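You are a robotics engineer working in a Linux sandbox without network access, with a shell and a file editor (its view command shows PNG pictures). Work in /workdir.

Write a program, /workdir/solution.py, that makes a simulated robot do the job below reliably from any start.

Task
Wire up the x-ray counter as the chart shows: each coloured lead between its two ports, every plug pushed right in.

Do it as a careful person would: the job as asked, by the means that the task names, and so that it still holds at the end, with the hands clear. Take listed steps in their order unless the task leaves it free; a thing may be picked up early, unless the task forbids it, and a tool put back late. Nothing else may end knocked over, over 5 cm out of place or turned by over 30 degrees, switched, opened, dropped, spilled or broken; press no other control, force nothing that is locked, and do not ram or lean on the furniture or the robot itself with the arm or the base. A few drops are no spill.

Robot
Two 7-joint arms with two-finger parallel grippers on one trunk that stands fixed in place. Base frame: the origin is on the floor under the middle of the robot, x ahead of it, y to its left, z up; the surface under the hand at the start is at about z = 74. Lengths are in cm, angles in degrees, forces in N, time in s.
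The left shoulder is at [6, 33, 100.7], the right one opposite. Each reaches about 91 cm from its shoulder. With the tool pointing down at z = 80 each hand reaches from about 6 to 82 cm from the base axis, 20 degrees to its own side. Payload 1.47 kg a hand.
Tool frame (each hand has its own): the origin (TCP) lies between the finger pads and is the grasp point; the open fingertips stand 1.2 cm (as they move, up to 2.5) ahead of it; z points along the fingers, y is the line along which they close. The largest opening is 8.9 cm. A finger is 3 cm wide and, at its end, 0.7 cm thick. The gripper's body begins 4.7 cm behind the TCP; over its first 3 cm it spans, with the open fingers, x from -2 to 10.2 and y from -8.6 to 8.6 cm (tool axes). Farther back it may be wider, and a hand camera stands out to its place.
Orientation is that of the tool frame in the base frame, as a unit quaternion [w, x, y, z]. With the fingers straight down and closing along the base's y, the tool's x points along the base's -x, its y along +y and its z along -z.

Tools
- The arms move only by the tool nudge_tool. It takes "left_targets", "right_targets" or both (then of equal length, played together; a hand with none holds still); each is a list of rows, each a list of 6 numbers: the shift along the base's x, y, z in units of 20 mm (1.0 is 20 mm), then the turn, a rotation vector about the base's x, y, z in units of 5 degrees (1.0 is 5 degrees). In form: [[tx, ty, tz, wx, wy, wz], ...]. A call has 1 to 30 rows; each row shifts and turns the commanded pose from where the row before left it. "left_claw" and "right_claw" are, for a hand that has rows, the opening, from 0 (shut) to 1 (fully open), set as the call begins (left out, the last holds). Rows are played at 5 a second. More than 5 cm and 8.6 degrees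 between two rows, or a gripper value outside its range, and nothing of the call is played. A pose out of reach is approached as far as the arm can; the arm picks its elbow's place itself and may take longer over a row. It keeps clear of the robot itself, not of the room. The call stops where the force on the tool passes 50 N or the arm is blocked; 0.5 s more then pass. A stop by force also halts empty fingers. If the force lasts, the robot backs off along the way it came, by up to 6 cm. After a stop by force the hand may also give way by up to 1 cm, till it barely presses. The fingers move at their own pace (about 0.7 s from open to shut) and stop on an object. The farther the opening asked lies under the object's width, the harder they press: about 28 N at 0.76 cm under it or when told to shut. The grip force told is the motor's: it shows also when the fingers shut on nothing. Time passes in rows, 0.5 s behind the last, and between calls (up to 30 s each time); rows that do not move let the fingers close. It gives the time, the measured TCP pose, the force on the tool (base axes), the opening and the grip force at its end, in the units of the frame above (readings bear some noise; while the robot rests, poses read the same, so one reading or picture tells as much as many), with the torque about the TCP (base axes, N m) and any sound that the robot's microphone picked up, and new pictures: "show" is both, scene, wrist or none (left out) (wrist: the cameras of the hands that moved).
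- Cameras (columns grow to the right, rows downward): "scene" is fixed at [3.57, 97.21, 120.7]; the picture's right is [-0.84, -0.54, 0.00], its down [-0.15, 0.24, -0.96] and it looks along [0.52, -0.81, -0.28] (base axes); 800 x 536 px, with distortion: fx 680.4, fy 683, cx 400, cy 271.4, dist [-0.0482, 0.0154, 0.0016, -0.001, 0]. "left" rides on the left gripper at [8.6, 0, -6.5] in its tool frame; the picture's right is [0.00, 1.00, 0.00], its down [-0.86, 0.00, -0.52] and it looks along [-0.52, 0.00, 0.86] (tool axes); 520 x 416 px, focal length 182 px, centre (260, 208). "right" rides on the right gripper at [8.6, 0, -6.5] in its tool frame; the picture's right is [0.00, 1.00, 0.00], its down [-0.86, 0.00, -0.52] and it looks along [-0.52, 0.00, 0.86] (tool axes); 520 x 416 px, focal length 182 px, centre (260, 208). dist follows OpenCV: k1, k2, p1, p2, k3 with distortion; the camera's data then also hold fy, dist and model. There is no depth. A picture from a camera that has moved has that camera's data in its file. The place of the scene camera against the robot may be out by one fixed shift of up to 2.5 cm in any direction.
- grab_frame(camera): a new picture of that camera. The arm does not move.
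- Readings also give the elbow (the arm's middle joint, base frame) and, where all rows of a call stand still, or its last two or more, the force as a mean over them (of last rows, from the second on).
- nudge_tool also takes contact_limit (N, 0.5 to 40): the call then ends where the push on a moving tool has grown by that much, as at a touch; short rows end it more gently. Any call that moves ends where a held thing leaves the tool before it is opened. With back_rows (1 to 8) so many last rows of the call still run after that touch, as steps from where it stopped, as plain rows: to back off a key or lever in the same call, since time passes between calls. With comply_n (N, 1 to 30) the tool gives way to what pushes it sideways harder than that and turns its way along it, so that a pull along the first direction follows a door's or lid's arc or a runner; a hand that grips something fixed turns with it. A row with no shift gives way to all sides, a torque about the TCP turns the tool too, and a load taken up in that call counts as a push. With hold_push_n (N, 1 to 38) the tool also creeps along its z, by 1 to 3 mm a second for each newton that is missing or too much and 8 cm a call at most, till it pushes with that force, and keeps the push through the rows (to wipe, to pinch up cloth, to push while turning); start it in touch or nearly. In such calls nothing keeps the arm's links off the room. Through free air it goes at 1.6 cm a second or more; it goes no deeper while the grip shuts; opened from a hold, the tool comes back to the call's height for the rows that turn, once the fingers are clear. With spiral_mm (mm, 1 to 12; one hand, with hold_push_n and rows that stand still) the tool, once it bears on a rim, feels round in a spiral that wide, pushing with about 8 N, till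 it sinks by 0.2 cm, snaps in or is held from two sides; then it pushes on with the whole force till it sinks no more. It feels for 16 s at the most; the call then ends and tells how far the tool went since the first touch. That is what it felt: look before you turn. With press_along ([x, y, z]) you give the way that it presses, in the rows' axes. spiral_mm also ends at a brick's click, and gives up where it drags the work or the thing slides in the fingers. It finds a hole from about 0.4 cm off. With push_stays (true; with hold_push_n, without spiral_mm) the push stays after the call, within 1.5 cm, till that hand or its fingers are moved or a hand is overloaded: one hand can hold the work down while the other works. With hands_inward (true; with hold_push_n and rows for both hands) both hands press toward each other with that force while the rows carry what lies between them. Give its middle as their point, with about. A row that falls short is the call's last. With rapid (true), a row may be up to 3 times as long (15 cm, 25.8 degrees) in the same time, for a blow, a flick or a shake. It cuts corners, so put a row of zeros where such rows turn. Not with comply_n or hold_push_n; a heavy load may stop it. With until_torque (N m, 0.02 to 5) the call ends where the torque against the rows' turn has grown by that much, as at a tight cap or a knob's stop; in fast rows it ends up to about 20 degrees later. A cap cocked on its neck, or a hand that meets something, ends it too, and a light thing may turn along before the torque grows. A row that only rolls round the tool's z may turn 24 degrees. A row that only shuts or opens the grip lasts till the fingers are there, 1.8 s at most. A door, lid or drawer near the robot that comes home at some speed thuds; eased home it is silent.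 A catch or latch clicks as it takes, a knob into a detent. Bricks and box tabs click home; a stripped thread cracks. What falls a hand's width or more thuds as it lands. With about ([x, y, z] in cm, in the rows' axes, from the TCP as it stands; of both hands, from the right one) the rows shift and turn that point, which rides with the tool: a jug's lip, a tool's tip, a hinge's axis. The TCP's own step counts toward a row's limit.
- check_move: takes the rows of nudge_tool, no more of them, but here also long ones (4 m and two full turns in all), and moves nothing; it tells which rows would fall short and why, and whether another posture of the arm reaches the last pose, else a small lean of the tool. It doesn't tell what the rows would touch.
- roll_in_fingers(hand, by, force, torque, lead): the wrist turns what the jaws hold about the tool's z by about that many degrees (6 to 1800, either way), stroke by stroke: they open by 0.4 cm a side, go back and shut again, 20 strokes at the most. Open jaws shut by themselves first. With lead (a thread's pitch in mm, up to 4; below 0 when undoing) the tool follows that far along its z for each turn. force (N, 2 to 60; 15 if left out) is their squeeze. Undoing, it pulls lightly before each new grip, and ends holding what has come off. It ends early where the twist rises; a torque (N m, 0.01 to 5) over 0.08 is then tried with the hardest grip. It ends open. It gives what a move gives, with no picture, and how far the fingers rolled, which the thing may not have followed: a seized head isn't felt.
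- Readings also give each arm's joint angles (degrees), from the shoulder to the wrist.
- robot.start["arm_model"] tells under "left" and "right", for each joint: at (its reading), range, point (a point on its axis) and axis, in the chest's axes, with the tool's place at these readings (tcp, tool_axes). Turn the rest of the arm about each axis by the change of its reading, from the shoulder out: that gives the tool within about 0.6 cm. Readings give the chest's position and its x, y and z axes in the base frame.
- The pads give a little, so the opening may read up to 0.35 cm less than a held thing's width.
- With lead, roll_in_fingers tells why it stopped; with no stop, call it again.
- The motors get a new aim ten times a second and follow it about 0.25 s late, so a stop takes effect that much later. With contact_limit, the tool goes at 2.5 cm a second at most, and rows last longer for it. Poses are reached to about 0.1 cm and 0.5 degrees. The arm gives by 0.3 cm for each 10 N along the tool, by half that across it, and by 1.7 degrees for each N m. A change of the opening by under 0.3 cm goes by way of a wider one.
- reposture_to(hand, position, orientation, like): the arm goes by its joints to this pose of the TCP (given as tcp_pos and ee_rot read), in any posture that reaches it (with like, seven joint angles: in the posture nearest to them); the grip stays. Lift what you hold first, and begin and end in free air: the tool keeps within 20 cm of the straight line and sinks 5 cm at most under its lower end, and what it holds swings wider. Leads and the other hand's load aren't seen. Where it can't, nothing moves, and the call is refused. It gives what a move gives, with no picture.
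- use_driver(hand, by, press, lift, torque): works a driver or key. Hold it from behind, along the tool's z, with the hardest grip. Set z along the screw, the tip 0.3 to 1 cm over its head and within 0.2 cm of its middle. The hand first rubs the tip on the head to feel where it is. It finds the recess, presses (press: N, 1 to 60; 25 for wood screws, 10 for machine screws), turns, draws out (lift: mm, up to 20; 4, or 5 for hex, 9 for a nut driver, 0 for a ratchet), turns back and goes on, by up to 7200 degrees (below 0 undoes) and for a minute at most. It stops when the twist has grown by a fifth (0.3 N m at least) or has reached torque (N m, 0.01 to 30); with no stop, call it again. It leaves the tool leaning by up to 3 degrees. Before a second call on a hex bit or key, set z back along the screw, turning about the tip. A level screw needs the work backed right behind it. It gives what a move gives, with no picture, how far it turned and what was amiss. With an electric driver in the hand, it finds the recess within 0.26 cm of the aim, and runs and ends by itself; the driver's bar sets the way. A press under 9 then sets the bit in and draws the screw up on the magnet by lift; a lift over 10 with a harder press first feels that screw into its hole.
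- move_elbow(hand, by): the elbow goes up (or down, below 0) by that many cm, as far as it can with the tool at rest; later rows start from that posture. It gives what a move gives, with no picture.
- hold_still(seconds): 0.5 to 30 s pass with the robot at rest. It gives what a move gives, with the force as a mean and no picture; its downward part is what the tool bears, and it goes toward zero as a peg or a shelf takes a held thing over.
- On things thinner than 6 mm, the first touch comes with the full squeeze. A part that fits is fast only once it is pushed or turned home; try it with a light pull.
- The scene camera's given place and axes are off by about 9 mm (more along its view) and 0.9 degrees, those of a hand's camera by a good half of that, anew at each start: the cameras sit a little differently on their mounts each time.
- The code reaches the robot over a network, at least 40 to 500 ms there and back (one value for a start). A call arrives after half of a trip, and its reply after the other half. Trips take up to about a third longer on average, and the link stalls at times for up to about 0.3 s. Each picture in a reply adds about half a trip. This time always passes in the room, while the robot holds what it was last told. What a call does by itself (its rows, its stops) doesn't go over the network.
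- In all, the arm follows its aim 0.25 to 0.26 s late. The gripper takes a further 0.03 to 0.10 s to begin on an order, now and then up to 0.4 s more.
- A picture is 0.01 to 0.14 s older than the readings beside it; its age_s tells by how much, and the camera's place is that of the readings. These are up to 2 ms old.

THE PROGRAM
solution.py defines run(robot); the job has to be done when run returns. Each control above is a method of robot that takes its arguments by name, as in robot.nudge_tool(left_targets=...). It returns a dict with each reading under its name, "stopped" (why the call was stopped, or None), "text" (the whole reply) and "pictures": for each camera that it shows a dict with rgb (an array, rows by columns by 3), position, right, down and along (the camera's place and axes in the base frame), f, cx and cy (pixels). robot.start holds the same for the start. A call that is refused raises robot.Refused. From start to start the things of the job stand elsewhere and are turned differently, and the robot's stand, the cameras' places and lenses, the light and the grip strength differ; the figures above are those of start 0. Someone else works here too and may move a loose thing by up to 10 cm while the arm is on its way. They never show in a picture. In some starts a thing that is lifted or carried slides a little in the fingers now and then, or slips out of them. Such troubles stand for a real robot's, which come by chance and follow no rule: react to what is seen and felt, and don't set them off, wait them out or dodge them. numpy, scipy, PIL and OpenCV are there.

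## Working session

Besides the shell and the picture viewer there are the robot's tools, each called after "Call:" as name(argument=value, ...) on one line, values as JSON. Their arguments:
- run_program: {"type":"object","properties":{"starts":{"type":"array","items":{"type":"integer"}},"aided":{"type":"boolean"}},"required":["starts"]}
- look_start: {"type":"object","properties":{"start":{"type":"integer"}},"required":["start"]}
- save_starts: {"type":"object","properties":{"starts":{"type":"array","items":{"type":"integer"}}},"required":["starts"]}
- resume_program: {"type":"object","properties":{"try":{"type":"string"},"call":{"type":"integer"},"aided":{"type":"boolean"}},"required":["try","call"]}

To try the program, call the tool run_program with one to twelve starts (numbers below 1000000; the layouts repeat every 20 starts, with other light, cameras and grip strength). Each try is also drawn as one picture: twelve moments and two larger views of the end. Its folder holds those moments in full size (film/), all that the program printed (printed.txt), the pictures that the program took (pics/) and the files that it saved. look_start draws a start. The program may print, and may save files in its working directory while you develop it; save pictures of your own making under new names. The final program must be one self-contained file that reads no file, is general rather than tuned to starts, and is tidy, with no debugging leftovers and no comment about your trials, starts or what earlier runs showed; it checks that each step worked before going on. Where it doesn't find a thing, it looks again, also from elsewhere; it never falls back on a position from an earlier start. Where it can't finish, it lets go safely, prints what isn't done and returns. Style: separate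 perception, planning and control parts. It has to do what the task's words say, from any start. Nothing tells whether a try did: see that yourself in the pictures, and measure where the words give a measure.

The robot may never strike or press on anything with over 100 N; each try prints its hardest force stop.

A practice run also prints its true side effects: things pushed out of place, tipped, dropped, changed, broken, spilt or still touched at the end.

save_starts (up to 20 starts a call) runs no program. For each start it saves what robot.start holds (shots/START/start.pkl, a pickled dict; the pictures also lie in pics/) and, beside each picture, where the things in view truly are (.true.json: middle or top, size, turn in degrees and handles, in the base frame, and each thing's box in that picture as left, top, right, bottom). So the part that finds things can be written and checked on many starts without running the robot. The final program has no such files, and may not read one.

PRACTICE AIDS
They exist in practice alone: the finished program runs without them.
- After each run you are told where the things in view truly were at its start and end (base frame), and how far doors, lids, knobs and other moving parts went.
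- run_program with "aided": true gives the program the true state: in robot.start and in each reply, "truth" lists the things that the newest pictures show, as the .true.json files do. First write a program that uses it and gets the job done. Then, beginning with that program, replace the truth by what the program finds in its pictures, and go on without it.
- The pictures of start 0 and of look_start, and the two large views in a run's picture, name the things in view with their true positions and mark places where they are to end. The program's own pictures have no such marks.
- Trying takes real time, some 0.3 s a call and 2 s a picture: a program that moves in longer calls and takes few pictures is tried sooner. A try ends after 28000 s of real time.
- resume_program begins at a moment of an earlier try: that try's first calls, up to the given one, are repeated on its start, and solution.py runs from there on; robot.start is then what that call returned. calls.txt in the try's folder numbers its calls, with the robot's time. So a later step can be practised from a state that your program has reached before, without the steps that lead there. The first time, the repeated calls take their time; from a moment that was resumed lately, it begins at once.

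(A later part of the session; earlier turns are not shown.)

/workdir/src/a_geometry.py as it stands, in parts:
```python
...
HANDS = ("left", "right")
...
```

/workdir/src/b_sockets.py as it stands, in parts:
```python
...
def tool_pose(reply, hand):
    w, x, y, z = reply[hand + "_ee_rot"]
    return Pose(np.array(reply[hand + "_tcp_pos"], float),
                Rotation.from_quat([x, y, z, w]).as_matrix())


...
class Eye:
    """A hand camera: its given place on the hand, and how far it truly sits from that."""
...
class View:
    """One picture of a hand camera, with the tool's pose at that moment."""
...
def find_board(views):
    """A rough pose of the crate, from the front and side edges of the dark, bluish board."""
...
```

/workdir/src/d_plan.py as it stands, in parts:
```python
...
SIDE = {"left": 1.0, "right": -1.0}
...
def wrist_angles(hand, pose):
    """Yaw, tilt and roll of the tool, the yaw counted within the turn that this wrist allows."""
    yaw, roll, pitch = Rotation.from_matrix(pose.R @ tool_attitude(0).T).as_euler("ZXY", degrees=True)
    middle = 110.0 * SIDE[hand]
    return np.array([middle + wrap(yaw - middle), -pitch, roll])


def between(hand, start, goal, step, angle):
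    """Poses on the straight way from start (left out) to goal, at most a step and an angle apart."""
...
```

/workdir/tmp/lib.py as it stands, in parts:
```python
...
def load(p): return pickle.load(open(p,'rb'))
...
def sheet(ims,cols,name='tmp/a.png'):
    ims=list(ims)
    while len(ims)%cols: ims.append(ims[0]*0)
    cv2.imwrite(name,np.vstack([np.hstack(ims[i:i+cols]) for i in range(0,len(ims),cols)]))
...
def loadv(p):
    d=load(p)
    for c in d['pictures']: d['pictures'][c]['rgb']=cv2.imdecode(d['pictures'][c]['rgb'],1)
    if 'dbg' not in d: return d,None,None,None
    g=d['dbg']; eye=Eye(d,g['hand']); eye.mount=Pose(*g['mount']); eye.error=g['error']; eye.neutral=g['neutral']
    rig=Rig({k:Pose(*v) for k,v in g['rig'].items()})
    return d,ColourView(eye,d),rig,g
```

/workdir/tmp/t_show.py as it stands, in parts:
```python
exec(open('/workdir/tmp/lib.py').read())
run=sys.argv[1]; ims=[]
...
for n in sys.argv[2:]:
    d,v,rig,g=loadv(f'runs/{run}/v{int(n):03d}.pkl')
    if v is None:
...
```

```bash
cd /workdir && cat > tmp/t_show2.py <<'E'
exec(open('/workdir/tmp/lib.py').read())
ims=[]
z=float(os.environ.get('Z',1.0))
for a in sys.argv[1:]:
    run,n=a.split(':')
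    d=load(f'runs/{run}/v{int(n):03d}.pkl'); c=list(d['pictures'])[0]
    im=d['pictures'][c]['rgb']
    if im.ndim<3: im=cv2.imdecode(im,1)
    im=cv2.resize(im[:,:,::-1].copy(),None,fx=z,fy=z,interpolation=cv2.INTER_CUBIC)
    im=np.ascontiguousarray(im[:int(float(os.environ.get('H',1))*im.shape[0])]); cv2.putText(im,a,(5,20),0,0.6,(255,255,255),2); ims.append(im)
sheet(ims,int(os.environ.get('C',3)))
E
grep PIC runs/009_start7/log.txt | sed -n 22,30p | cut -c1-100; H=0.7 python tmp/t_show2.py 008_start3:60 008_start9:58 009_start0:66 009_start1:65 009_start5:75 009_start6:68 009_start7:81 009_start8:64 008_start3:42
```

```text
   49 t 161.8 l n16 p[-7.91 29.38 11.39] a[92.3 -0.1  0.1] F[ 0.  -0.1 -0.3] w2.46 g0 ey45  PIC 049 
   50 t 165.0 l n 6 p[-16.99  29.56  11.36] a[92.6  0.1 -0.1] F[-0.3  0.3 -0.1] w2.46 g0 ey51  PIC 0
   51 t 169.4 l n10 p[-6.76 20.16  6.03] a[92.6 16.  -5.1] F[-0.1 -0.4 -0.4] w1.98 g0 ey26  PIC 051 
   59 t 188.7 l n26 p[-5.65  6.22  7.43] a[ 2.6 15.8 -0.2] F[-0.2  0.  -0.1] w1.39 g28 ey22  PIC 059
   70 t 213.7 l n 7 p[-6.68 11.64 21.28] a[ 2.8 -9.8 -0.3] F[-0.   0.1  0.3] w2.50 g0 ey29  PIC 070 
   81 t 238.3 l n 7 p[-6.68 11.6  21.29] a[  2.9 -10.4   0.1] F[-0.3  0.2  0.1] w2.51 g0 ey29  PIC 0
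   83 t 248.6 r n12 p[-19.24 -28.99  11.11] a[-88.9  -0.2  -0.2] F[0.1 0.  0.1] w2.43 g0 ey-28  PIC 
   84 t 251.8 r n 6 p[-28.14 -29.03  11.46] a[-88.5   0.    0.2] F[-0.8 -0.6 -0.4] w2.43 g0 ey-41  P
   85 t 255.4 r n10 p[-17.13 -19.67   5.87] a[-88.4  16.1  -0.1] F[ 0.1  0.1 -0.1] w2.43 g0 ey-39  P
```

View /workdir/tmp/a.png

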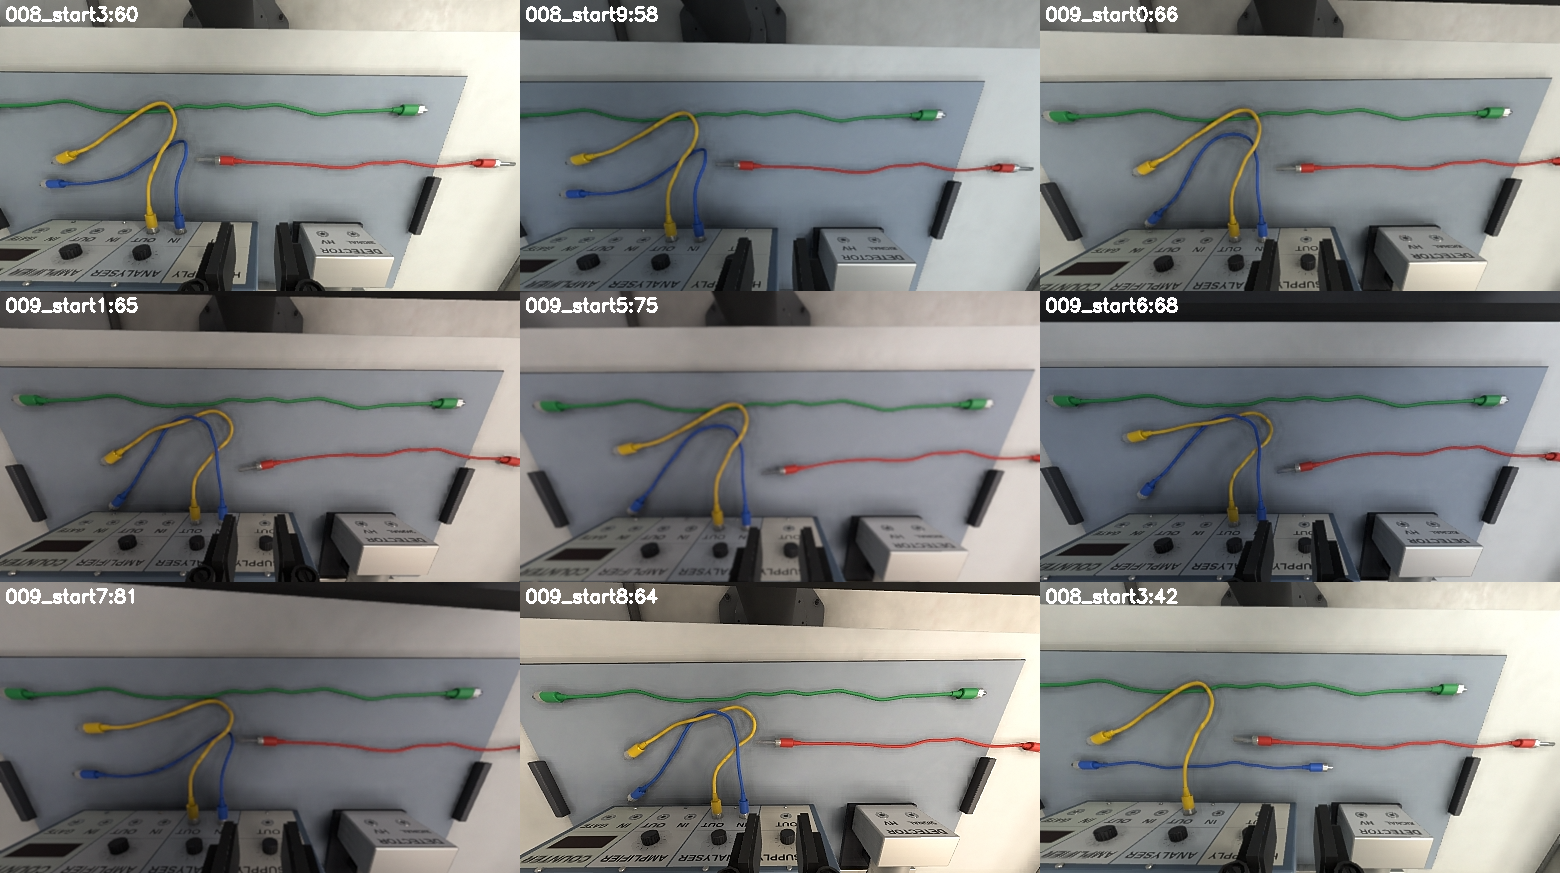

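```bash
cd /workdir && sed -n 1,22p runs/009_start5/log.txt | cut -c1-330; echo ...; grep -n "===== connect green AMP" -A22 runs/009_start5/log.txt | head -30 | cut -c1-330; echo; grep -n "===== connect green AMP" -A12 runs/009_start6/log.txt | head -16 | cut -c1-430;  grep "  right\| r n" runs/009_start6/log.txt | head -9 | cut -c1-130
```

```text
    1 t   3.2 l n 8 p[-14.98  44.03  23.04] a[29.7  0.2 -0.1] F[ 0.4  0.4 -0.4] w2.49 g0 ey56   
    2 t   7.2 r n10 p[-10.51  -0.05  20.81] a[ 0.2 21.9  0.1] F[ 0.3  0.5 -0.2] w2.49 g0 ey-34  PIC 002 
# find_unit 7 [-0.29  0.04  0.  ] -0.1
# find_unit 2 [-0.01  0.15  0.  ] -0.1
    3 t   9.8 r n 8 p[-7.75  1.18 13.44] a[ 14.5  39.  -20. ] F[ 0.1 -0.2 -0. ] w2.49 g0 ey-28  PIC 003 
# calibrate right [-0.21  0.1   0.19 -0.07 -0.03 -0.03] miss 0.02 [49.31 -2.19 74.91] -0.03 n 9
    4 t  13.3 r n12 p[-8.27  1.11 14.17] a[-30.   34.4  20.1] F[-0.3 -0.1  0. ] w2.49 g0 ey-30  PIC 004 
# calibrate right [-0.07  0.12  0.41 -0.03  0.06 -0.05] miss 0.02 [49.49 -2.   74.78] 0.01 n 7
    5 t  16.2 r n10 p[-4.94  0.19 20.48] a[-0.2  7.8 -0.2] F[0.  0.  0.2] w2.49 g0 ey-29  PIC 005 
# calibrate right [-0.08  0.13  0.4  -0.02  0.09 -0.05] miss 0.03 [49.48 -2.   74.79] 0.02 n 7
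    6 t  19.7 r n10 p[-14.12 -23.39  22.58] a[-26.6   0.9   0.7] F[ 0.  -0.3 -0.7] w2.49 g0 ey-42   ['the right forearm leant on something, up to 20 N', 'stopped in row 9 (right hand): the arm was blocked (forearm on something outside); the commanded pose is now the measured one']
    7 t  22.0 l n 8 p[-18.6   33.26  34.47] a[ 0.2 -0.1 -0.1] F[-0.3 -0.3  0.4] w2.49 g0 ey50  PIC 007 
    8 t  24.7 r n 9 p[-20.18 -15.63  43.47] a[0.  0.1 0. ] F[-0.5 -0.1  0.2] w2.49 g0 ey-42  PIC 008 
    9 t  27.9 l n 7 p[-14.98  44.03  22.94] a[30.1  0.2  0.2] F[ 0.5  0.2 -0.2] w2.49 g0 ey48   
   10 t  32.5 r n11 p[-10.55  -0.18  20.75] a[-0.  21.7 -0.1] F[ 0.2  0.2 -0.4] w2.49 g0 ey-33  PIC 010 
# find_unit 7 [-0.05 -0.    0.  ] -0.0
# find_unit 2 [ 0.   -0.04  0.  ] -0.1
   11 t  35.0 r n 8 p[-7.85  1.13 13.3 ] a[ 14.9  39.3 -19.6] F[ 0.2  0.1 -0.2] w2.49 g0 ey-28  PIC 011 
# calibrate right [-0.2   0.06  0.18 -0.18  0.03 -0.05] miss 0.02 [49.32 -2.15 74.9 ] 0.01 n 9
   12 t  38.4 r n12 p[-7.94  0.97 14.28] a[-29.9  34.1  19.6] F[ 0.   0.1 -0.1] w2.49 g0 ey-30  PIC 012 
# calibrate right [-0.09  0.14  0.38 -0.06  0.17 -0.06] miss 0.02 [49.47 -1.96 74.82] 0.08 n 7
   13 t  41.4 r n10 p[-4.65  0.13 20.42] a[-0.1  8.   0.1] F[ 0.2 -0.4  0.1] w2.49 g0 ey-29  PIC 013 
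...
153:===== connect green AMPLIFIER IN right y-22.2
154-   76 t 233.1 l n11 p[-14.94  44.03  22.9 ] a[29.9 -0.3  0.1] F[-0.2  0.5  0.1] w2.47 g0 ey47   
155-   77 t 237.5 r n12 p[-19.   -29.05  11.18] a[-90.2   0.2   0. ] F[-0.2 -0.1 -0.1] w2.49 g0 ey-36  PIC 077 
156-# find_loose_plugs green (-17.15,-22.26,0.70) y-90 p0.0
157-   78 t 242.9 r n 6 p[-28.61 -30.3   10.72] a[-93.7   2.   -2. ] F[ -0.6 -32.4  -7.9] w2.49 g0 ey-43  PIC 078 ['the right forearm leant on something, up to 259 N', 'stopped in row 5 (right hand): the arm was blocked; the commanded pose is now the measured one']
158-!! pick_up HITCH the right hand was stopped: stopped in row 5 (right hand): the arm was blocked; the commanded pose is now the measured one
159-!! connect HITCH the right hand was stopped: stopped in row 5 (right hand): the arm was blocked; the commanded pose is now the measured one
160-===== recover 
161-   79 t 244.1 r n17 p[-28.57 -30.25  10.71] a[-93.8   1.9  -1.6] F[-0.4 -0.2 -0.8] w2.49 g0 ey-43  PIC 079 ['the right forearm leant on something, up to 56 N', 'stopped in row 2 (right hand): the arm was blocked (forearm on something outside); the commanded pose is now the measured one']
162-   80 t 245.2 r n 2 p[-28.58 -30.25  10.7 ] a[-93.8   1.9  -1.6] F[0.2 0.2 0. ] w2.49 g0 ey-43   ['the right forearm leant on something, up to 35 N']
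163-===== search 
164-   81 t 246.2 r n17 p[-28.54 -30.2   10.64] a[-94.    1.6  -1.8] F[-0.5  0.6  0.6] w2.49 g0 ey-43  PIC 081 ['the right forearm leant on something, up to 49 N', 'stopped in row 2 (right hand): the arm was blocked (forearm on something outside); the commanded pose is now the measured one']
165-!! search HITCH the right hand was stopped: stopped in row 2 (right hand): the arm was blocked (forearm on something outside); the commanded pose is now the measured one
166-===== recover 
167-   82 t 247.3 r n17 p[-28.59 -30.22  10.62] a[-94.2   1.7  -1.9] F[0.5 0.1 0.7] w2.49 g0 ey-43  PIC 082 ['the right forearm leant on something, up to 47 N', 'stopped in row 2 (right hand): the arm was blocked (forearm on something outside); the commanded pose is now the measured one']
168-   83 t 248.6 r n 2 p[-28.59 -30.19  10.63] a[-94.3   1.7  -1.9] F[-0.1  0.3 -0.1] w2.49 g0 ey-43   ['the right forearm leant on something, up to 29 N']
169-===== search 
170-   84 t 249.5 r n17 p[-28.58 -30.25  10.61] a[-94.3   1.8  -2. ] F[-0.3  0.1 -0.4] w2.49 g0 ey-43  PIC 084 ['the right forearm leant on something, up to 40 N', 'stopped in row 2 (right hand): the arm was blocked (forearm on something outside); the commanded pose is now the measured one']
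171-!! search HITCH the right hand was stopped: stopped in row 2 (right hand): the arm was blocked (forearm on something outside); the commanded pose is now the measured one
172-===== recover 
173-   85 t 250.6 r n17 p[-28.51 -30.16  10.61] a[-94.5   1.6  -1.8] F[0.5 0.1 0.1] w2.49 g0 ey-43  PIC 085 ['the right forearm leant on something, up to 48 N', 'stopped in row 2 (right hand): the arm was blocked (forearm on something outside); the commanded pose is now the measured one']
174-   86 t 251.8 r n 2 p[-28.52 -30.16  10.61] a[-94.5   1.8  -1.8] F[-0.   0.2 -0. ] w2.49 g0 ey-43   ['the right forearm leant on something, up to 17 N']
175-===== search 
--
224:===== connect green AMPLIFIER IN right y-22.3
225-  109 t 287.3 r n16 p[-19.08 -29.11  11.23] a[-90.    0.2   0. ] F[0.2 0.  0.1] w2.49 g0 ey-38  PIC 109 
226-# find_loose_plugs green (-17.15,-22.26,0.70) y-90 p0.0
227-  110 t 290.0 r n 6 p[-27.7  -29.85  11.25] a[-91.7   1.5  -0.1] F[-0.1 -0.8 -0.2] w2.49 g0 ey-43  PIC 110 ['the right forearm leant on something, up to 97 N', 'stopped in row 4 (right hand): the arm was blocked (forearm on something outside); the commanded pose is now the measured one']
228-!! pick_up HITCH the right hand was stopped: stopped in row 4 (right hand): the arm was blocked (forearm on something outside); the commanded pose is now the measured one
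229-!! connect HITCH the right hand was stopped: stopped in row 4 (right hand): the arm was blocked (forearm on something outside); the commanded pose is now the measured one

138:===== connect green AMPLIFIER IN right y-22.3
139-   69 t 197.3 l n11 p[-15.05  44.07  22.56] a[30.1 -0.  -0.1] F[-0.3  0.4 -0.1] w2.46 g0 ey52   
140-   70 t 201.7 r n12 p[-19.27 -29.14  11.43] a[-90.8   0.   -0.2] F[-0.1  0.  -0.1] w2.49 g0 ey-29  PIC 070 
141-# find_loose_plugs green (-17.12,-22.32,0.70) y-90 p0.0
142-   71 t 203.7 r n 6 p[-25.82 -29.24  11.33] a[-90.3  -0.    0.3] F[ 0.7 -0.1  0.4] w2.49 g0 ey-49  PIC 071 ["right hand out of reach, approached as far as the arm can: row 3 (row 3: the arm would meet the robot's body; short by 1.9 cm and 0.0 degrees)"]
143-!! pick_up HITCH the right hand fell short of its goal
144-!! connect HITCH the right hand fell short of its goal
145-===== recover 
146-   72 t 204.7 r n16 p[-25.69 -28.75  11.35] a[-89.    0.5   0.6] F[ 0.1 -0.2 -0.7] w2.49 g0 ey-50  PIC 072 ['the right forearm leant on something, up to 16 N', 'stopped in row 2 (right hand): the arm was blocked; the commanded pose is now the measured one']
147-   73 t 205.8 r n 2 p[-25.68 -28.78  11.37] a[-89.    0.5   0.6] F[-0.2  0.1 -0.4] w2.49 g0 ey-50   
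148-===== search 
149-   74 t 206.7 r n16 p[-25.65 -28.64  11.33] a[-88.7   0.5   0.5] F[ 0.2 -0.2  0.7] w2.49 g0 ey-50  PIC 074 ['the right forearm leant on something, up to 21 N', 'stopped in row 2 (right hand): the arm was blocked (forearm on something outside); the commanded pose is now the measured one']
150-!! search HITCH the right hand was stopped: stopped in row 2 (right hand): the arm was blocked (forearm on something outside); the commanded pose is now the measured one
    2 t   8.1 r n 8 p[-10.31   0.42  21.09] a[ 0. 22.  0.] F[ 0.3  0.3 -0.1] w2.49 g0 ey-40  PIC 002 
    3 t  10.5 r n 8 p[-7.96  0.96 13.2 ] a[ 14.9  39.  -20.1] F[ 0.  -0.  -0.3] w2.49 g0 ey-33  PIC 003 
    4 t  13.9 r n12 p[-8.37  0.72 14.44] a[-30.4  33.9  20.2] F[0.3 0.1 0. ] w2.49 g0 ey-34  PIC 004 
    5 t  16.7 r n10 p[-5.25  0.21 20.6 ] a[-0.4  8.  -0.2] F[ 0.2 -0.2 -0.1] w2.49 g0 ey-35  PIC 005 
    6 t  19.6 r n10 p[-14.82 -26.21  22.91] a[-29.9  -0.    0. ] F[-0.6 -0.3 -0. ] w2.49 g0 ey-47   
   15 t  54.7 r n10 p[-6.48 -1.76 21.28] a[ -0.4 -10.    0.2] F[0.4 0.1 0. ] w2.49 g0 ey-32  PIC 015 
   16 t  60.0 r n 9 p[-15.35 -26.22  22.84] a[-30.3  -0.1  -0.1] F[-0.4 -0.8 -0.1] w2.49 g0 ey-37   
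   70 t 201.7 r n12 p[-19.27 -29.14  11.43] a[-90.8   0.   -0.2] F[-0.1  0.  -0.1] w2.49 g0 ey-29  PIC 070 
   71 t 203.7 r n 6 p[-25.82 -29.24  11.33] a[-90.3  -0.    0.3] F[ 0.7 -0.1  0.4] w2.49 g0 ey-49  PIC 071 ["right hand out of rea
```

```bash
cd /workdir && cat > tmp/t_st.py <<'E'
exec(open('/workdir/tmp/lib.py').read())
for s in range(20):
    d=load(f'shots/{s}/start.pkl')
    T=json.load(open(glob.glob(f'shots/{s}/pics/*scene.true.json')[0]))
    T=T if isinstance(T,list) else T.get('things',T)
    g=find_board([View(Eye(d,h),d) for h in HANDS])
    print(s,'crate',g.p[:2],round(g.yaw,1),'R tcp',np.array(d['right_tcp_pos']),'elb',np.array(d['right_elbow']),'L elb',np.array(d['left_elbow']), d['chest position'])
    if s==0: print([t['name'] for t in T]); print(d['arm_model']['right'])
E
python tmp/t_st.py
```

```text
0 crate [49.23 -8.21] 1.5 R tcp [ 35.82 -15.81 109.97] elb [  2.71 -41.61 128.84] L elb [  5.28  42.73 128.76] [0.0, -0.01, 100.68]
['red lead', 'red plug', 'red plug', 'green lead', 'green plug', 'green plug', 'blue lead', 'blue plug', 'blue plug', 'yellow lead', 'yellow plug', 'yellow plug', 'module crate', 'point detector', 'counter board']
{'at': [57.4, -27.76, -20.41, 119.47, -9.36, 86.83, -140.32], 'range': [[-175.0, 175.0], [-116.0, 118.0], [-175.0, 175.0], [-3.0, 181.0], [-175.0, 175.0], [-95.0, 178.0], [-175.0, 175.0]], 'point': [[6.0, -33.0, 0.0], [6.0, -33.0, 0.0], [-1.35, -44.5, 25.93], [2.54, -41.82, 28.22], [29.98, -20.67, 33.96], [29.98, -20.67, 33.96], [35.82, -15.81, 24.26]], 'axis': [[0.0, 0.0, 1.0], [-0.8425, 0.5387, 0.0], [-0.2509, -0.3924, 0.8849], [-0.6234, 0.7649, 0.1624], [0.7682, 0.6378, -0.0553], [-0.6388, 0.7694, 0.0], [0.0, 0.0, -1.0]], 'slides': [False, False, False, False, False, False, False], 'tcp': [35.82, -15.81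, 9.28], 'tool_axes': [[-1.0, -0.0004, 0.0], [-0.0004, 1.0, 0.0], [0.0, 0.0, -1.0]]}
1 crate [48.5 -8. ] 0.0 R tcp [ 34.91 -17.74 115.91] elb [  4.53 -44.27 128.14] L elb [  5.05  39.83 129.62] [0.01, -0.0, 100.7]
2 crate [44.5 -6. ] 0.0 R tcp [ 35.76 -15.96 113.58] elb [  4.65 -43.11 128.67] L elb [  5.04  43.72 128.53] [0.0, -0.0, 100.68]
3 crate [49. -7.] 0.0 R tcp [ 36.62 -13.87 108.93] elb [  3.29 -40.53 129.37] L elb [  5.37  45.48 127.53] [0.0, -0.0, 100.7]
4 crate [ 54.5 -12. ] 0.0 R tcp [ 35.75 -15.96 115.8 ] elb [  5.07 -42.59 128.84] L elb [  2.98  37.86 129.61] [-0.02, -0.0, 100.72]
5 crate [49.5 -2. ] 0.0 R tcp [ 37.33 -11.81 118.17] elb [  5.76 -36.37 130.15] L elb [  7.33  51.71 123.77] [0.01, -0.0, 100.69]
6 crate [44.  -7.5] 0.0 R tcp [ 35.93 -15.58 112.54] elb [  2.79 -40.87 129.08] L elb [  5.37  42.16 128.77] [-0.0, 0.02, 100.7]
7 crate [46.41 -6.58] 3.0 R tcp [ 37.29 -11.95 109.45] elb [  4.25 -38.66 130.14] L elb [  2.27  39.32 129.5 ] [0.01, -0.01, 100.7]
8 crate [48.71 -7.23] 1.5 R tcp [ 34.85 -17.82 117.61] elb [  4.81 -43.84 128.34] L elb [  4.65  39.82 129.6 ] [-0.02, 0.01, 100.69]
9 crate [54.   1.5] 0.0 R tcp [ 38.03  -9.35 115.13] elb [  5.42 -34.85 130.69] L elb [ -0.1   45.22 127.21] [0.01, 0.0, 100.72]
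10 crate [45. -7.] 0.0 R tcp [ 36.92 -13.02 114.88] elb [  4.56 -38.45 130.01] L elb [  5.58  40.3  129.54] [0.02, -0.0, 100.71]
11 crate [54.  -8.5] 0.0 R tcp [ 35.61 -16.35 110.28] elb [  2.32 -42.17 128.86] L elb [  2.87  37.74 130.12] [0.0, 0.03, 100.7]
12 crate [44.5 -7.5] 0.0 R tcp [ 36.24 -14.81 109.53] elb [  3.16 -41.42 129.25] L elb [  4.83  36.52 130.11] [-0.02, 0.0, 100.7]
13 crate [ 49.5 -12. ] 0.0 R tcp [ 32.37 -22.05 114.6 ] elb [  1.37 -47.71 126.19] L elb [  3.17  35.99 130.17] [0.0, -0.01, 100.7]
14 crate [44.5 -8. ] 0.0 R tcp [ 36.77 -13.51 117.29] elb [  5.12 -38.82 129.76] L elb [  5.87  43.92 128.33] [0.01, -0.0, 100.68]
15 crate [44.5 -7.5] 0.0 R tcp [ 36.25 -14.8  117.36] elb [  5.28 -40.42 129.5 ] L elb [  2.8   37.75 129.87] [0.02, 0.01, 100.7]
16 crate [53.5 -2.5] 0.0 R tcp [ 37.66 -10.76 111.94] elb [  4.74 -37.02 130.08] L elb [  3.57  45.71 127.59] [0.01, -0.0, 100.7]
17 crate [49.5 -1.5] 0.0 R tcp [ 38.22  -8.53 118.9 ] elb [  6.1  -32.75 130.3 ] L elb [  1.27  41.43 128.64] [0.01, -0.01, 100.69]
18 crate [ 44.5 -12. ] 0.0 R tcp [ 37.24 -27.47 113.4 ] elb [  5.26 -51.15 124.29] L elb [  4.53  36.76 130.25] [0.01, -0.01, 100.7]
19 crate [49. -2.] 0.0 R tcp [ 37.95  -9.66 110.45] elb [  4.69 -36.09 130.2 ] L elb [  1.78  40.73 129.14] [-0.0, 0.0, 100.71]
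```

```bash
cd /workdir && head -c 1500 runs/009_start6/calls.txt; echo; cat dev/base.py | head -40; python - <<'E'
import pickle
d=pickle.load(open('/workdir/runs/009_start6/v071.pkl','rb'))
print(d['text']); print(d.keys())
E
```

```text
1 0.9 s move_elbow
2 4.3 s nudge_tool
3 5.8 s move_elbow
4 8.1 s nudge_tool
5 10.5 s nudge_tool
6 13.9 s nudge_tool
7 16.7 s nudge_tool
8 19.6 s nudge_tool
9 20.8 s move_elbow
10 23.6 s nudge_tool
11 26.1 s nudge_tool
12 29.3 s nudge_tool
13 32.1 s nudge_tool
14 37.4 s nudge_tool
15 41.4 s nudge_tool
16 48.4 s nudge_tool
17 52.1 s nudge_tool
18 54.7 s nudge_tool
19 60.0 s nudge_tool
20 63.0 s nudge_tool
21 65.5 s nudge_tool
22 69.7 s nudge_tool
23 72.9 s nudge_tool
24 74.9 s nudge_tool
25 76.1 s nudge_tool
26 77.5 s nudge_tool
27 79.4 s nudge_tool
28 82.7 s nudge_tool
29 84.7 s nudge_tool
30 85.9 s nudge_tool
31 88.0 s nudge_tool
32 91.8 s nudge_tool
33 97.6 s nudge_tool
34 100.0 s nudge_tool
35 103.4 s nudge_tool
36 105.5 s nudge_tool
37 107.5 s nudge_tool
38 108.7 s nudge_tool
39 110.1 s nudge_tool
40 111.8 s nudge_tool
41 117.0 s nudge_tool
42 118.7 s nudge_tool
43 119.9 s nudge_tool
44 121.1 s nudge_tool
45 123.7 s nudge_tool
46 126.7 s nudge_tool
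47 128.2 s nudge_tool
48 129.8 s nudge_tool
49 131.4 s nudge_tool
50 133.2 s nudge_tool
51 135.2 s nudge_tool
52 141.4 s nudge_tool
53 143.9 s nudge_tool
54 147.4 s nudge_tool
55 149.6 s nudge_tool
56 150.8 s nudge_tool
57 152.8 s nudge_tool
58 153.9 s nudge_tool
59 155.5 s nudge_tool
60 157.2 s nudge_tool
61 163.1 s nudge_tool
62 164.6 s nudge_tool
63 165.8 s nudge_tool
64 168.4 s nudge_tool
65 180.4 s nudge_tool
66 183.4 s nudge_tool
67 185.0 s nudge_tool
68 186.6 s nudge_tool
69 188.2 s nudge_tool
70 190.0 s nudge_tool
71 192
import pickle, time
import numpy as np, cv2
from scipy.spatial.transform import Rotation as Rot

def q2R(q): return Rot.from_quat([q[1],q[2],q[3],q[0]]).as_matrix()
def R2q(R):
    q=Rot.from_matrix(R).as_quat(); return [float(q[3]),float(q[0]),float(q[1]),float(q[2])]
DOWN=np.diag([-1.,1,-1])
def toolR(yaw,tilt,roll=0):
    return Rot.from_euler('z',yaw,degrees=True).as_matrix()@Rot.from_euler('x',roll,degrees=True).as_matrix()@Rot.from_euler('y',-tilt,degrees=True).as_matrix()@DOWN
class Bot:
    def __init__(s,robot):
        s.r=robot; s.last=robot.start; s.log=[]; s.n=0
    def pose(s,h): return np.array(s.last[h+'_tcp_pos'],float), q2R(s.last[h+'_ee_rot'])
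    def rows(s,h,p,R,step=4.0,ang=8.0,n=None):
        p0,R0=s.pose(h); d=np.array(p)-p0; w=Rot.from_matrix(R@R0.T).as_rotvec(degrees=True)
        n=n or int(max(1,np.ceil(np.linalg.norm(d)/step),np.ceil(np.linalg.norm(w)/ang)))
        return [list(map(float,np.r_[d/n/2,w/n/5]))]*n
    def nudge(s,h,rows,claw=None,**k):
        a={h+'_targets':rows}
        if claw is not None: a[h+'_claw']=claw
        t=time.time()
        s.last=s.r.nudge_tool(**a,**k)
        s.show(h)
        ex=[x for x in s.last['text'].split('\n') if not x.startswith(('left_','right_','clock','chest','left joints','right joints'))]
        if ex: print('     >>',ex)
        return s.last
    def show(s,h,tag=''):
        l=s.last
        print(tag,h,'t',l['clock'],'p',l[h+'_tcp_pos'],'F',l[h+'_ft_force'],'M',l[h+'_moment'],'w',l[h+'_gripper_width'],l[h+'_gripper_force'],'q',np.round(Rot.from_matrix(s.pose(h)[1]@DOWN).as_euler('yxz',degrees=True),1))
    def go(s,h,p,R,claw=None,step=4.0,ang=8.0,**k):
        rows=s.rows(h,p,R,step,ang)+[[0.]*6]*k.pop('settle',3)
        for i in range(0,len(rows),30):
            s.nudge(h,rows[i:i+30],claw,**k)
        return s.last
    def pic(s,cam,name):
        o=s.r.grab_frame(camera=cam)
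        d={k:v for k,v in o.items()}
        if 'left_tcp_pos' not in d: d['last']={k:v for k,v in s.last.items() if k!='pictures'}
        pickle.dump(d,open(f'{name}.pkl','wb'))
clock: 203.7
left_tcp_pos: [29.44, 37.05, 97.42]
left_ee_rot: [0.0, -0.26, 0.966, -0.001]
left_ft_force: [-0.9, -0.2, 0.3]
left_moment: [0.0, 0.01, -0.02]
left_gripper_width: 2.46
left_gripper_force: 0.1
left_joint angles: [-170.5, 51.4, 164.9, 154.6, -12.0, 76.1, -147.1]
left_elbow: [-12.75, 37.68, 122.86]
right_tcp_pos: [18.61, -36.2, 86.12]
right_ee_rot: [0.002, 0.709, 0.705, 0.002]
right_ft_force: [0.7, -0.1, 0.4]
right_moment: [0.0, 0.04, -0.01]
right_gripper_width: 2.49
right_gripper_force: 0.0
right_joint angles: [26.2, -107.4, -43.4, 181.1, -43.3, 106.3, -62.7]
right_elbow: [-18.54, -48.92, 95.47]
right hand out of reach, approached as far as the arm can: row 3 (row 3: the arm would meet the robot's body; short by 1.9 cm and 0.0 degrees)
right joints allow a turn about the tool's z of: [240.0, -30.0]
chest position: [-0.0, 0.01, 100.7]
chest axes: [[1.0, 0.0001, 0.0], [-0.0001, 1.0, 0.0001], [0.0, -0.0001, 1.0]]
dict_keys(['stopped', 'text', 'clock', 'left_tcp_pos', 'left_ee_rot', 'left_ft_force', 'left_moment', 'left_gripper_width', 'left_gripper_force', 'left_joint angles', 'left_elbow', 'right_tcp_pos', 'right_ee_rot', 'right_ft_force', 'right_moment', 'right_gripper_width', 'right_gripper_force', 'right_joint angles', 'right_elbow', 'right hand out of reach, approached as far as the arm can', "right joints allow a turn about the tool's z of", 'chest position', 'chest axes', 'truth', 'pictures', 'dbg'])
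```

```bash
cd /workdir && cat > tmp/t_q.py <<'E'
exec(open('/workdir/tmp/lib.py').read())
for run in sys.argv[1:]:
  print(run)
  for p in sorted(glob.glob(f'runs/{run}/v*.pkl'))[:int(os.environ.get('N',62))]:
    d=load(p); h=list(d['pictures'])[0]
    T=tool_pose(d,h); w=T.p-24.7*T.R[:,2]; sh=np.array([6,33*SIDE[h],100.7])
    print(p[-7:-4],h[0],np.round(T.p).astype(int),np.round(wrist_angles(h,T)).astype(int),'d',round(np.linalg.norm(w-sh)),'q',np.round(d[h+'_joint angles']).astype(int),'e',np.round(d[h+'_elbow']).astype(int))
E
python tmp/t_q.py 009_start8
```

```text
009_start8
002 r [38 -8 96] [ 1 22  0] d 38 q [  55  -22  -11  145  -28   43 -118] e [  3 -38 130]
003 r [40 -6 88] [ 16  39 -20] d 34 q [ 48  -8   0 148 -74  36 -93] e [  7 -32 131]
004 r [40 -7 89] [-28  34  20] d 33 q [ 44 -12   1 151 -68  29 -42] e [  5 -34 131]
005 r [43 -7 95] [2 8 0] d 47 q [  60   -7  -23  128  -10   52 -139] e [  8 -33 130]
007 l [38  6 96] [ 2 22  0] d 40 q [  25  -20   21  143  -13   41 -124] e [  0  34 130]
008 l [41  5 88] [-13  39  20] d 37 q [ 13  -4  38 144 -69  37 -92] e [  7  29 130]
009 l [40  5 89] [ 32  34 -20] d 36 q [  9  -9  37 147 -59  29 -44] e [  5  30 130]
010 l [44  6 95] [2 8 0] d 48 q [  25   -4   12  125   -5   52 -138] e [  8  31 130]
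011 l [ 54  30 113] [14 42  0] d 45 q [   8  -26    0  132  -24   37 -144] e [ -2  34 129]
012 l [42 12 96] [  2 -10   0] d 49 q [  24   -4    3  121    5   71 -153] e [  9  31 130]
013 l [41 34 96] [  2 -10   0] d 44 q [  22  -16  -22  131   -6   74 -175] e [  4  36 130]
015 r [ 42 -10  96] [  1 -10   0] d 51 q [  42    0  -12  116    5   72 -153] e [ 11 -30 130]
017 l [36 37 86] [92  0  0] d 32 q [ -19  -24   13  159    7   45 -101] e [  0  29 130]
018 l [27 37 86] [92  0  0] d 23 q [ -18  -51    9  174    8   56 -105] e [-12  26 123]
019 l [38 28 81] [92 16  0] d 35 q [-27  -8  44 154 -15  38 -59] e [  7  29 130]
029 l [41 22 96] [  2 -10   0] d 46 q [  -1  -11   16  128    6   72 -166] e [  5  32 130]
030 l [33 25 86] [92  0  0] d 30 q [-12 -34  31 162  22  50 -88] e [ -6  28 128]
031 l [24 25 86] [92  0  0] d 22 q [  2 -62  28 176  28  66 -84] e [-18  31 119]
032 l [35 16 81] [91 16  0] d 38 q [-47  -6  85 146  -9  45 -44] e [  8  27 130]
038 l [44 -5 82] [ 2 16  0] d 50 q [ -6  36  61 118 -62  50 -87] e [ 26  30 123]
046 l [42  2 96] [  2 -10   0] d 54 q [ -33   35   86  107  -27   78 -116] e [ 23  38 124]
047 l [40 22 86] [91  0  0] d 37 q [-98  26 115 147 -31  49 -47] e [  9  44 128]
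048 l [31 22 86] [92  0  0] d 30 q [-111   42  133  161  -36   57  -35] e [  3  50 125]
049 l [42 13 81] [92 16 -5] d 44 q [-93 -14 129 136  -7  42 -46] e [ 10  23 128]
055 l [43 -1 82] [ 2 16  0] d 46 q [ -96  -18  141  130   -3   25 -128] e [ 10  21 128]
064 l [42  4 96] [  2 -10   0] d 53 q [-103   -6  137  111   10   73 -148] e [ 11  27 129]
066 r [ 31 -37  86] [-89   0   0] d 27 q [ -5 -38  -4 168  -4  50 -97] e [ -8 -32 127]
067 r [ 21 -37  86] [-89   0   0] d 19 q [  4 -77 -24 181 -24  76 -88] e [-21 -37 112]
068 r [ 33 -27  81] [-88  16   0] d 30 q [ 23 -16  -2 163 -24  41 -52] e [  3 -34 130]
076 r [ 44 -10  82] [ 2 16  0] d 39 q [  38    4   -5  145  -25   19 -127] e [ 12 -29 129]
085 r [42 -8 96] [  2 -10   0] d 51 q [  31    2    1  116    5   71 -152] e [ 11 -30 130]
086 r [ 50 -28  97] [-53   0   0] d 49 q [  17   -4  -10  121   -1   63 -120] e [  9 -33 130]
087 r [ 44 -33  86] [-52   0   0] d 39 q [  13   -9  -14  145   -3   44 -126] e [  7 -34 130]
088 r [ 46 -20  81] [-52  32  12] d 35 q [  0   4  27 147 -72  33 -34] e [ 13 -31 130]
095 r [ 36 -20  87] [1 0 0] d 35 q [  27  -19   -4  154   -1   45 -157] e [  2 -36 130]
100 r [39 -8 96] [ 2 22  0] d 39 q [  27  -22   16  146  -14   39 -130] e [  0 -35 130]
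101 r [ 43 -23  96] [  2 -10   0] d 47 q [  23   -9   -9  126    1   73 -168] e [  7 -33 130]
102 r [ 45 -32  86] [-30   0   0] d 40 q [  15   -6  -13  143   -2   43 -146] e [  9 -34 130]
103 r [ 40 -40  86] [-30   0   0] d 36 q [   8  -14  -19  150   -7   43 -155] e [  4 -35 130]
104 r [ 38 -25  81] [-31  16   0] d 29 q [   4  -13   13  165  -27   20 -107] e [  4 -32 131]
110 r [ 44 -14  82] [ 1 16  0] d 37 q [  18    0    9  150  -24   17 -132] e [ 11 -31 130]
119 r [ 43 -10  96] [  1 -10   0] d 51 q [  18    0   12  117    5   72 -154] e [ 11 -30 130]
120 r [ 34 -31  86] [-83   0   0] d 29 q [ -2 -30   7 164   5  46 -97] e [ -4 -32 129]
121 r [ 25 -32  86] [-82   0   0] d 21 q [ -1 -59   7 178   6  61 -98] e [-16 -32 120]
122 r [ 35 -21  81] [-83  16   0] d 34 q [ -8 -11  39 156 -12  39 -57] e [  5 -30 130]
128 r [ 44 -18  82] [ 1 16  0] d 34 q [   6   -3   16  154  -20   15 -142] e [  9 -31 130]
137 r [ 43 -12  96] [  2 -10   0] d 50 q [  10   -1   17  119    5   72 -157] e [ 10 -31 130]
138 r [36 -3 86] [-91   0   0] d 43 q [ 15   0  30 136   0  44 -44] e [ 10 -29 130]
139 r [27 -3 86] [-91   0   0] d 38 q [ 22 -12  33 148  10  43 -42] e [  3 -31 130]
140 r [38  6 81] [-90  16   0] d 56 q [ 28  32  30 104 -27  65 -18] e [ 22 -22 123]
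146 r [41  5 82] [ 2 16  0] d 48 q [ 10  22  42 124 -47  37 -96] e [ 20 -27 126]
154 r [42 -1 96] [  2 -10   0] d 55 q [  -7   14   51  105   -5   73 -136] e [ 17 -30 128]
156 l [37 54 85] [84  0  0] d 39 q [-145   20  110  144  -26   46 -111] e [  2  42 129]
157 l [25 49 85] [89  0  0] d 27 q [-169   56  125  165  -48   65  -94] e [-15  42 120]
158 l [36 40 80] [89 10  0] d 31 q [-134   20  121  159  -46   38  -65] e [  4  41 129]
165 l [41 20 82] [ 2 16  0] d 31 q [-102   18  117  157  -54   25 -116] e [  9  40 129]
172 l [42 15 96] [  2 -10   0] d 48 q [ -78   20  109  122  -13   73 -140] e [ 13  40 129]
173 l [21 35 87] [101  -1   0] d 18 q [-175   82  163  181  -16   80  -74] e [-22  37 110]
174 l [38  6 96] [ 2 22  0] d 40 q [-100   20  149  140  -37   49 -106] e [  7  39 130]
175 l [41 35 96] [  1 -10   0] d 44 q [-109   36  118  130  -28   81 -154] e [  5  49 126]
176 l [22 37 88] [93 -2  0] d 20 q [-166   79  147  177  -31   82  -75] e [-21  42 111]
177 l [38  5 96] [ 2 22  0] d 41 q [ -93   22  143  140  -40   51 -104] e [  9  40 130]
```

```bash
cd /workdir && cat > tmp/t_kin.py <<'E'
exec(open('/workdir/tmp/lib.py').read())
sys.path.insert(0,'dev'); from kin import Kin
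import re
err=[]
for run in sys.argv[1:]:
  st=load(f"shots/{int(run.split('start')[1])%20}/start.pkl"); K={h:Kin(st['arm_model'][h]) for h in HANDS}
  P={int(p[-7:-4]):p for p in glob.glob(f'runs/{run}/v*.pkl')}
  for n in sorted(P):
    if n+1 not in P: continue
    a,b=load(P[n]),load(P[n+1]); h=list(a['pictures'])[0]
    if h not in b['pictures'] or b['stopped'] or 'reach' in b['text']: continue
    k=K[h]; q=np.array(a[h+'_joint angles']); A,B=tool_pose(a,h),tool_pose(b,h)
    t,R,_,_=k.fk(q); off=t-A.p
    for pose in between(h,A,B,2.0,4.0):
        q=k.go(q,pose.p+off,pose.R,1)[-1]
    e=k.fk(q)[2][3]
    print(n,h[0],'from',np.round(a[h+'_joint angles']).astype(int)[:4],'true',np.round(b[h+'_joint angles']).astype(int)[:4],'pred',np.round(q).astype(int)[:4],'ey',round(b[h+'_elbow'][1],1),round(e[1],1))
E
python tmp/t_kin.py 009_start8 | head -50
```

```text
2 r from [ 55 -22 -11 145] true [ 48  -8   0 148] pred [ 49  -8   0 148] ey -31.8 -32.0
3 r from [ 48  -8   0 148] true [ 44 -12   1 151] pred [ 44 -12   0 151] ey -33.6 -33.6
4 r from [ 44 -12   1 151] true [ 60  -7 -23 128] pred [ 60  -7 -23 128] ey -33.1 -33.1
7 l from [ 25 -20  21 143] true [ 13  -4  38 144] pred [ 12  -4  39 144] ey 29.2 29.4
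8 l from [ 13  -4  38 144] true [  9  -9  37 147] pred [  9  -9  38 147] ey 30.0 29.9
9 l from [  9  -9  37 147] true [ 25  -4  12 125] pred [ 25  -4  12 125] ey 30.7 30.6
10 l from [ 25  -4  12 125] true [  8 -26   0 132] pred [  9 -26  -1 132] ey 34.0 34.3
11 l from [  8 -26   0 132] true [ 24  -4   3 121] pred [ 24  -4   4 121] ey 31.4 31.3
12 l from [ 24  -4   3 121] true [ 22 -16 -22 131] pred [ 12 -15 -13 131] ey 35.8 34.7
17 l from [-19 -24  13 159] true [-18 -51   9 174] pred [-18 -51   9 174] ey 25.9 26.4
18 l from [-18 -51   9 174] true [-27  -8  44 154] pred [-30  -9  48 154] ey 29.3 29.1
29 l from [ -1 -11  16 128] true [-12 -34  31 162] pred [-11 -33  30 162] ey 27.8 28.0
30 l from [-12 -34  31 162] true [  2 -62  28 176] pred [  2 -62  28 176] ey 31.2 31.3
31 l from [  2 -62  28 176] true [-47  -6  85 146] pred [-45  -7  83 147] ey 27.3 27.4
46 l from [-33  35  86 107] true [-98  26 115 147] pred [-98  25 116 147] ey 44.2 44.0
47 l from [-98  26 115 147] true [-111   42  133  161] pred [-111   42  133  161] ey 50.2 50.4
48 l from [-111   42  133  161] true [-93 -14 129 136] pred [-89 -15 125 136] ey 23.2 22.5
66 r from [ -5 -38  -4 168] true [  4 -77 -24 181] pred [-10 -73  -6 182] ey -37.0 -28.8
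67 r from [  4 -77 -24 181] true [ 23 -16  -2 163] pred [ 24 -16  -4 163] ey -34.4 -34.6
85 r from [ 31   2   1 116] true [ 17  -4 -10 121] pred [ 17  -4 -11 121] ey -33.1 -33.1
86 r from [ 17  -4 -10 121] true [ 13  -9 -14 145] pred [ 13  -9 -14 145] ey -33.9 -34.1
87 r from [ 13  -9 -14 145] true [  0   4  27 147] pred [ 15   4  12 147] ey -30.8 -30.1
100 r from [ 27 -22  16 146] true [ 23  -9  -9 126] pred [ 23  -9  -9 126] ey -33.5 -33.5
101 r from [ 23  -9  -9 126] true [ 15  -6 -13 143] pred [ 16  -6 -13 143] ey -33.6 -33.6
102 r from [ 15  -6 -13 143] true [  8 -14 -19 150] pred [  8 -14 -19 150] ey -34.9 -35.0
103 r from [  8 -14 -19 150] true [  4 -13  13 165] pred [  7 -13  10 165] ey -32.0 -32.3
119 r from [ 18   0  12 117] true [ -2 -30   7 164] pred [ -3 -30   8 164] ey -32.1 -31.7
120 r from [ -2 -30   7 164] true [ -1 -59   7 178] pred [  0 -59   6 178] ey -32.0 -32.3
121 r from [ -1 -59   7 178] true [ -8 -11  39 156] pred [-10 -11  41 156] ey -29.6 -29.3
137 r from [ 10  -1  17 119] true [ 15   0  30 136] pred [ 15   0  30 136] ey -29.2 -29.3
138 r from [ 15   0  30 136] true [ 22 -12  33 148] pred [ 21 -13  34 148] ey -31.0 -31.1
139 r from [ 22 -12  33 148] true [ 28  32  30 104] pred [ 28  32  31 103] ey -21.6 -21.4
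156 l from [-145   20  110  144] true [-169   56  125  165] pred [-176   49  132  166] ey 41.6 38.2
157 l from [-169   56  125  165] true [-134   20  121  159] pred [-137   18  123  159] ey 41.4 40.7
173 l from [-175   82  163  181] true [-100   20  149  140] pred [-131   18  178  142] ey 39.0 36.0
174 l from [-100   20  149  140] true [-109   36  118  130] pred [-109   36  117  130] ey 48.8 48.9
176 l from [-166   79  147  177] true [-93  22 143 140] pred [-111   18  160  140] ey 40.0 37.9
177 l from [-93  22 143 140] true [-105   40  116  129] pred [-104   42  116  129] ey 51.0 51.3
179 l from [-175   78  153  179] true [-97  21 146 140] pred [-124   17  171  141] ey 39.4 36.7
180 l from [-97  21 146 140] true [-107   38  117  129] pred [-107   38  117  129] ey 50.0 50.0
182 l from [-167   79  148  177] true [-96  21 147 140] pred [-113   18  162  141] ey 39.5 37.7
183 l from [-96  21 147 140] true [-106   39  116  130] pred [-107   39  116  130] ey 50.3 50.3
185 l from [-166   79  146  177] true [-93  22 143 140] pred [-111   19  159  140] ey 40.2 38.1
186 l from [-93  22 143 140] true [-104   42  116  129] pred [-104   42  115  129] ey 51.3 51.7
188 l from [-166   78  146  176] true [-92  22 142 140] pred [-110   19  158  141] ey 40.2 38.2
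189 l from [-92  22 142 140] true [-104   42  116  129] pred [-104   42  116  129] ey 51.4 51.5
191 l from [-164   80  144  176] true [-95  21 145 140] pred [-107   19  156  141] ey 39.6 38.3
192 l from [-95  21 145 140] true [-106   39  116  129] pred [-105   40  116  129] ey 50.4 50.7
194 l from [-170   78  148  177] true [-98  21 148 140] pred [-115   19  163  141] ey 39.7 37.8
195 l from [-98  21 148 140] true [-107   37  117  129] pred [-107   37  117  129] ey 49.4 49.5
```

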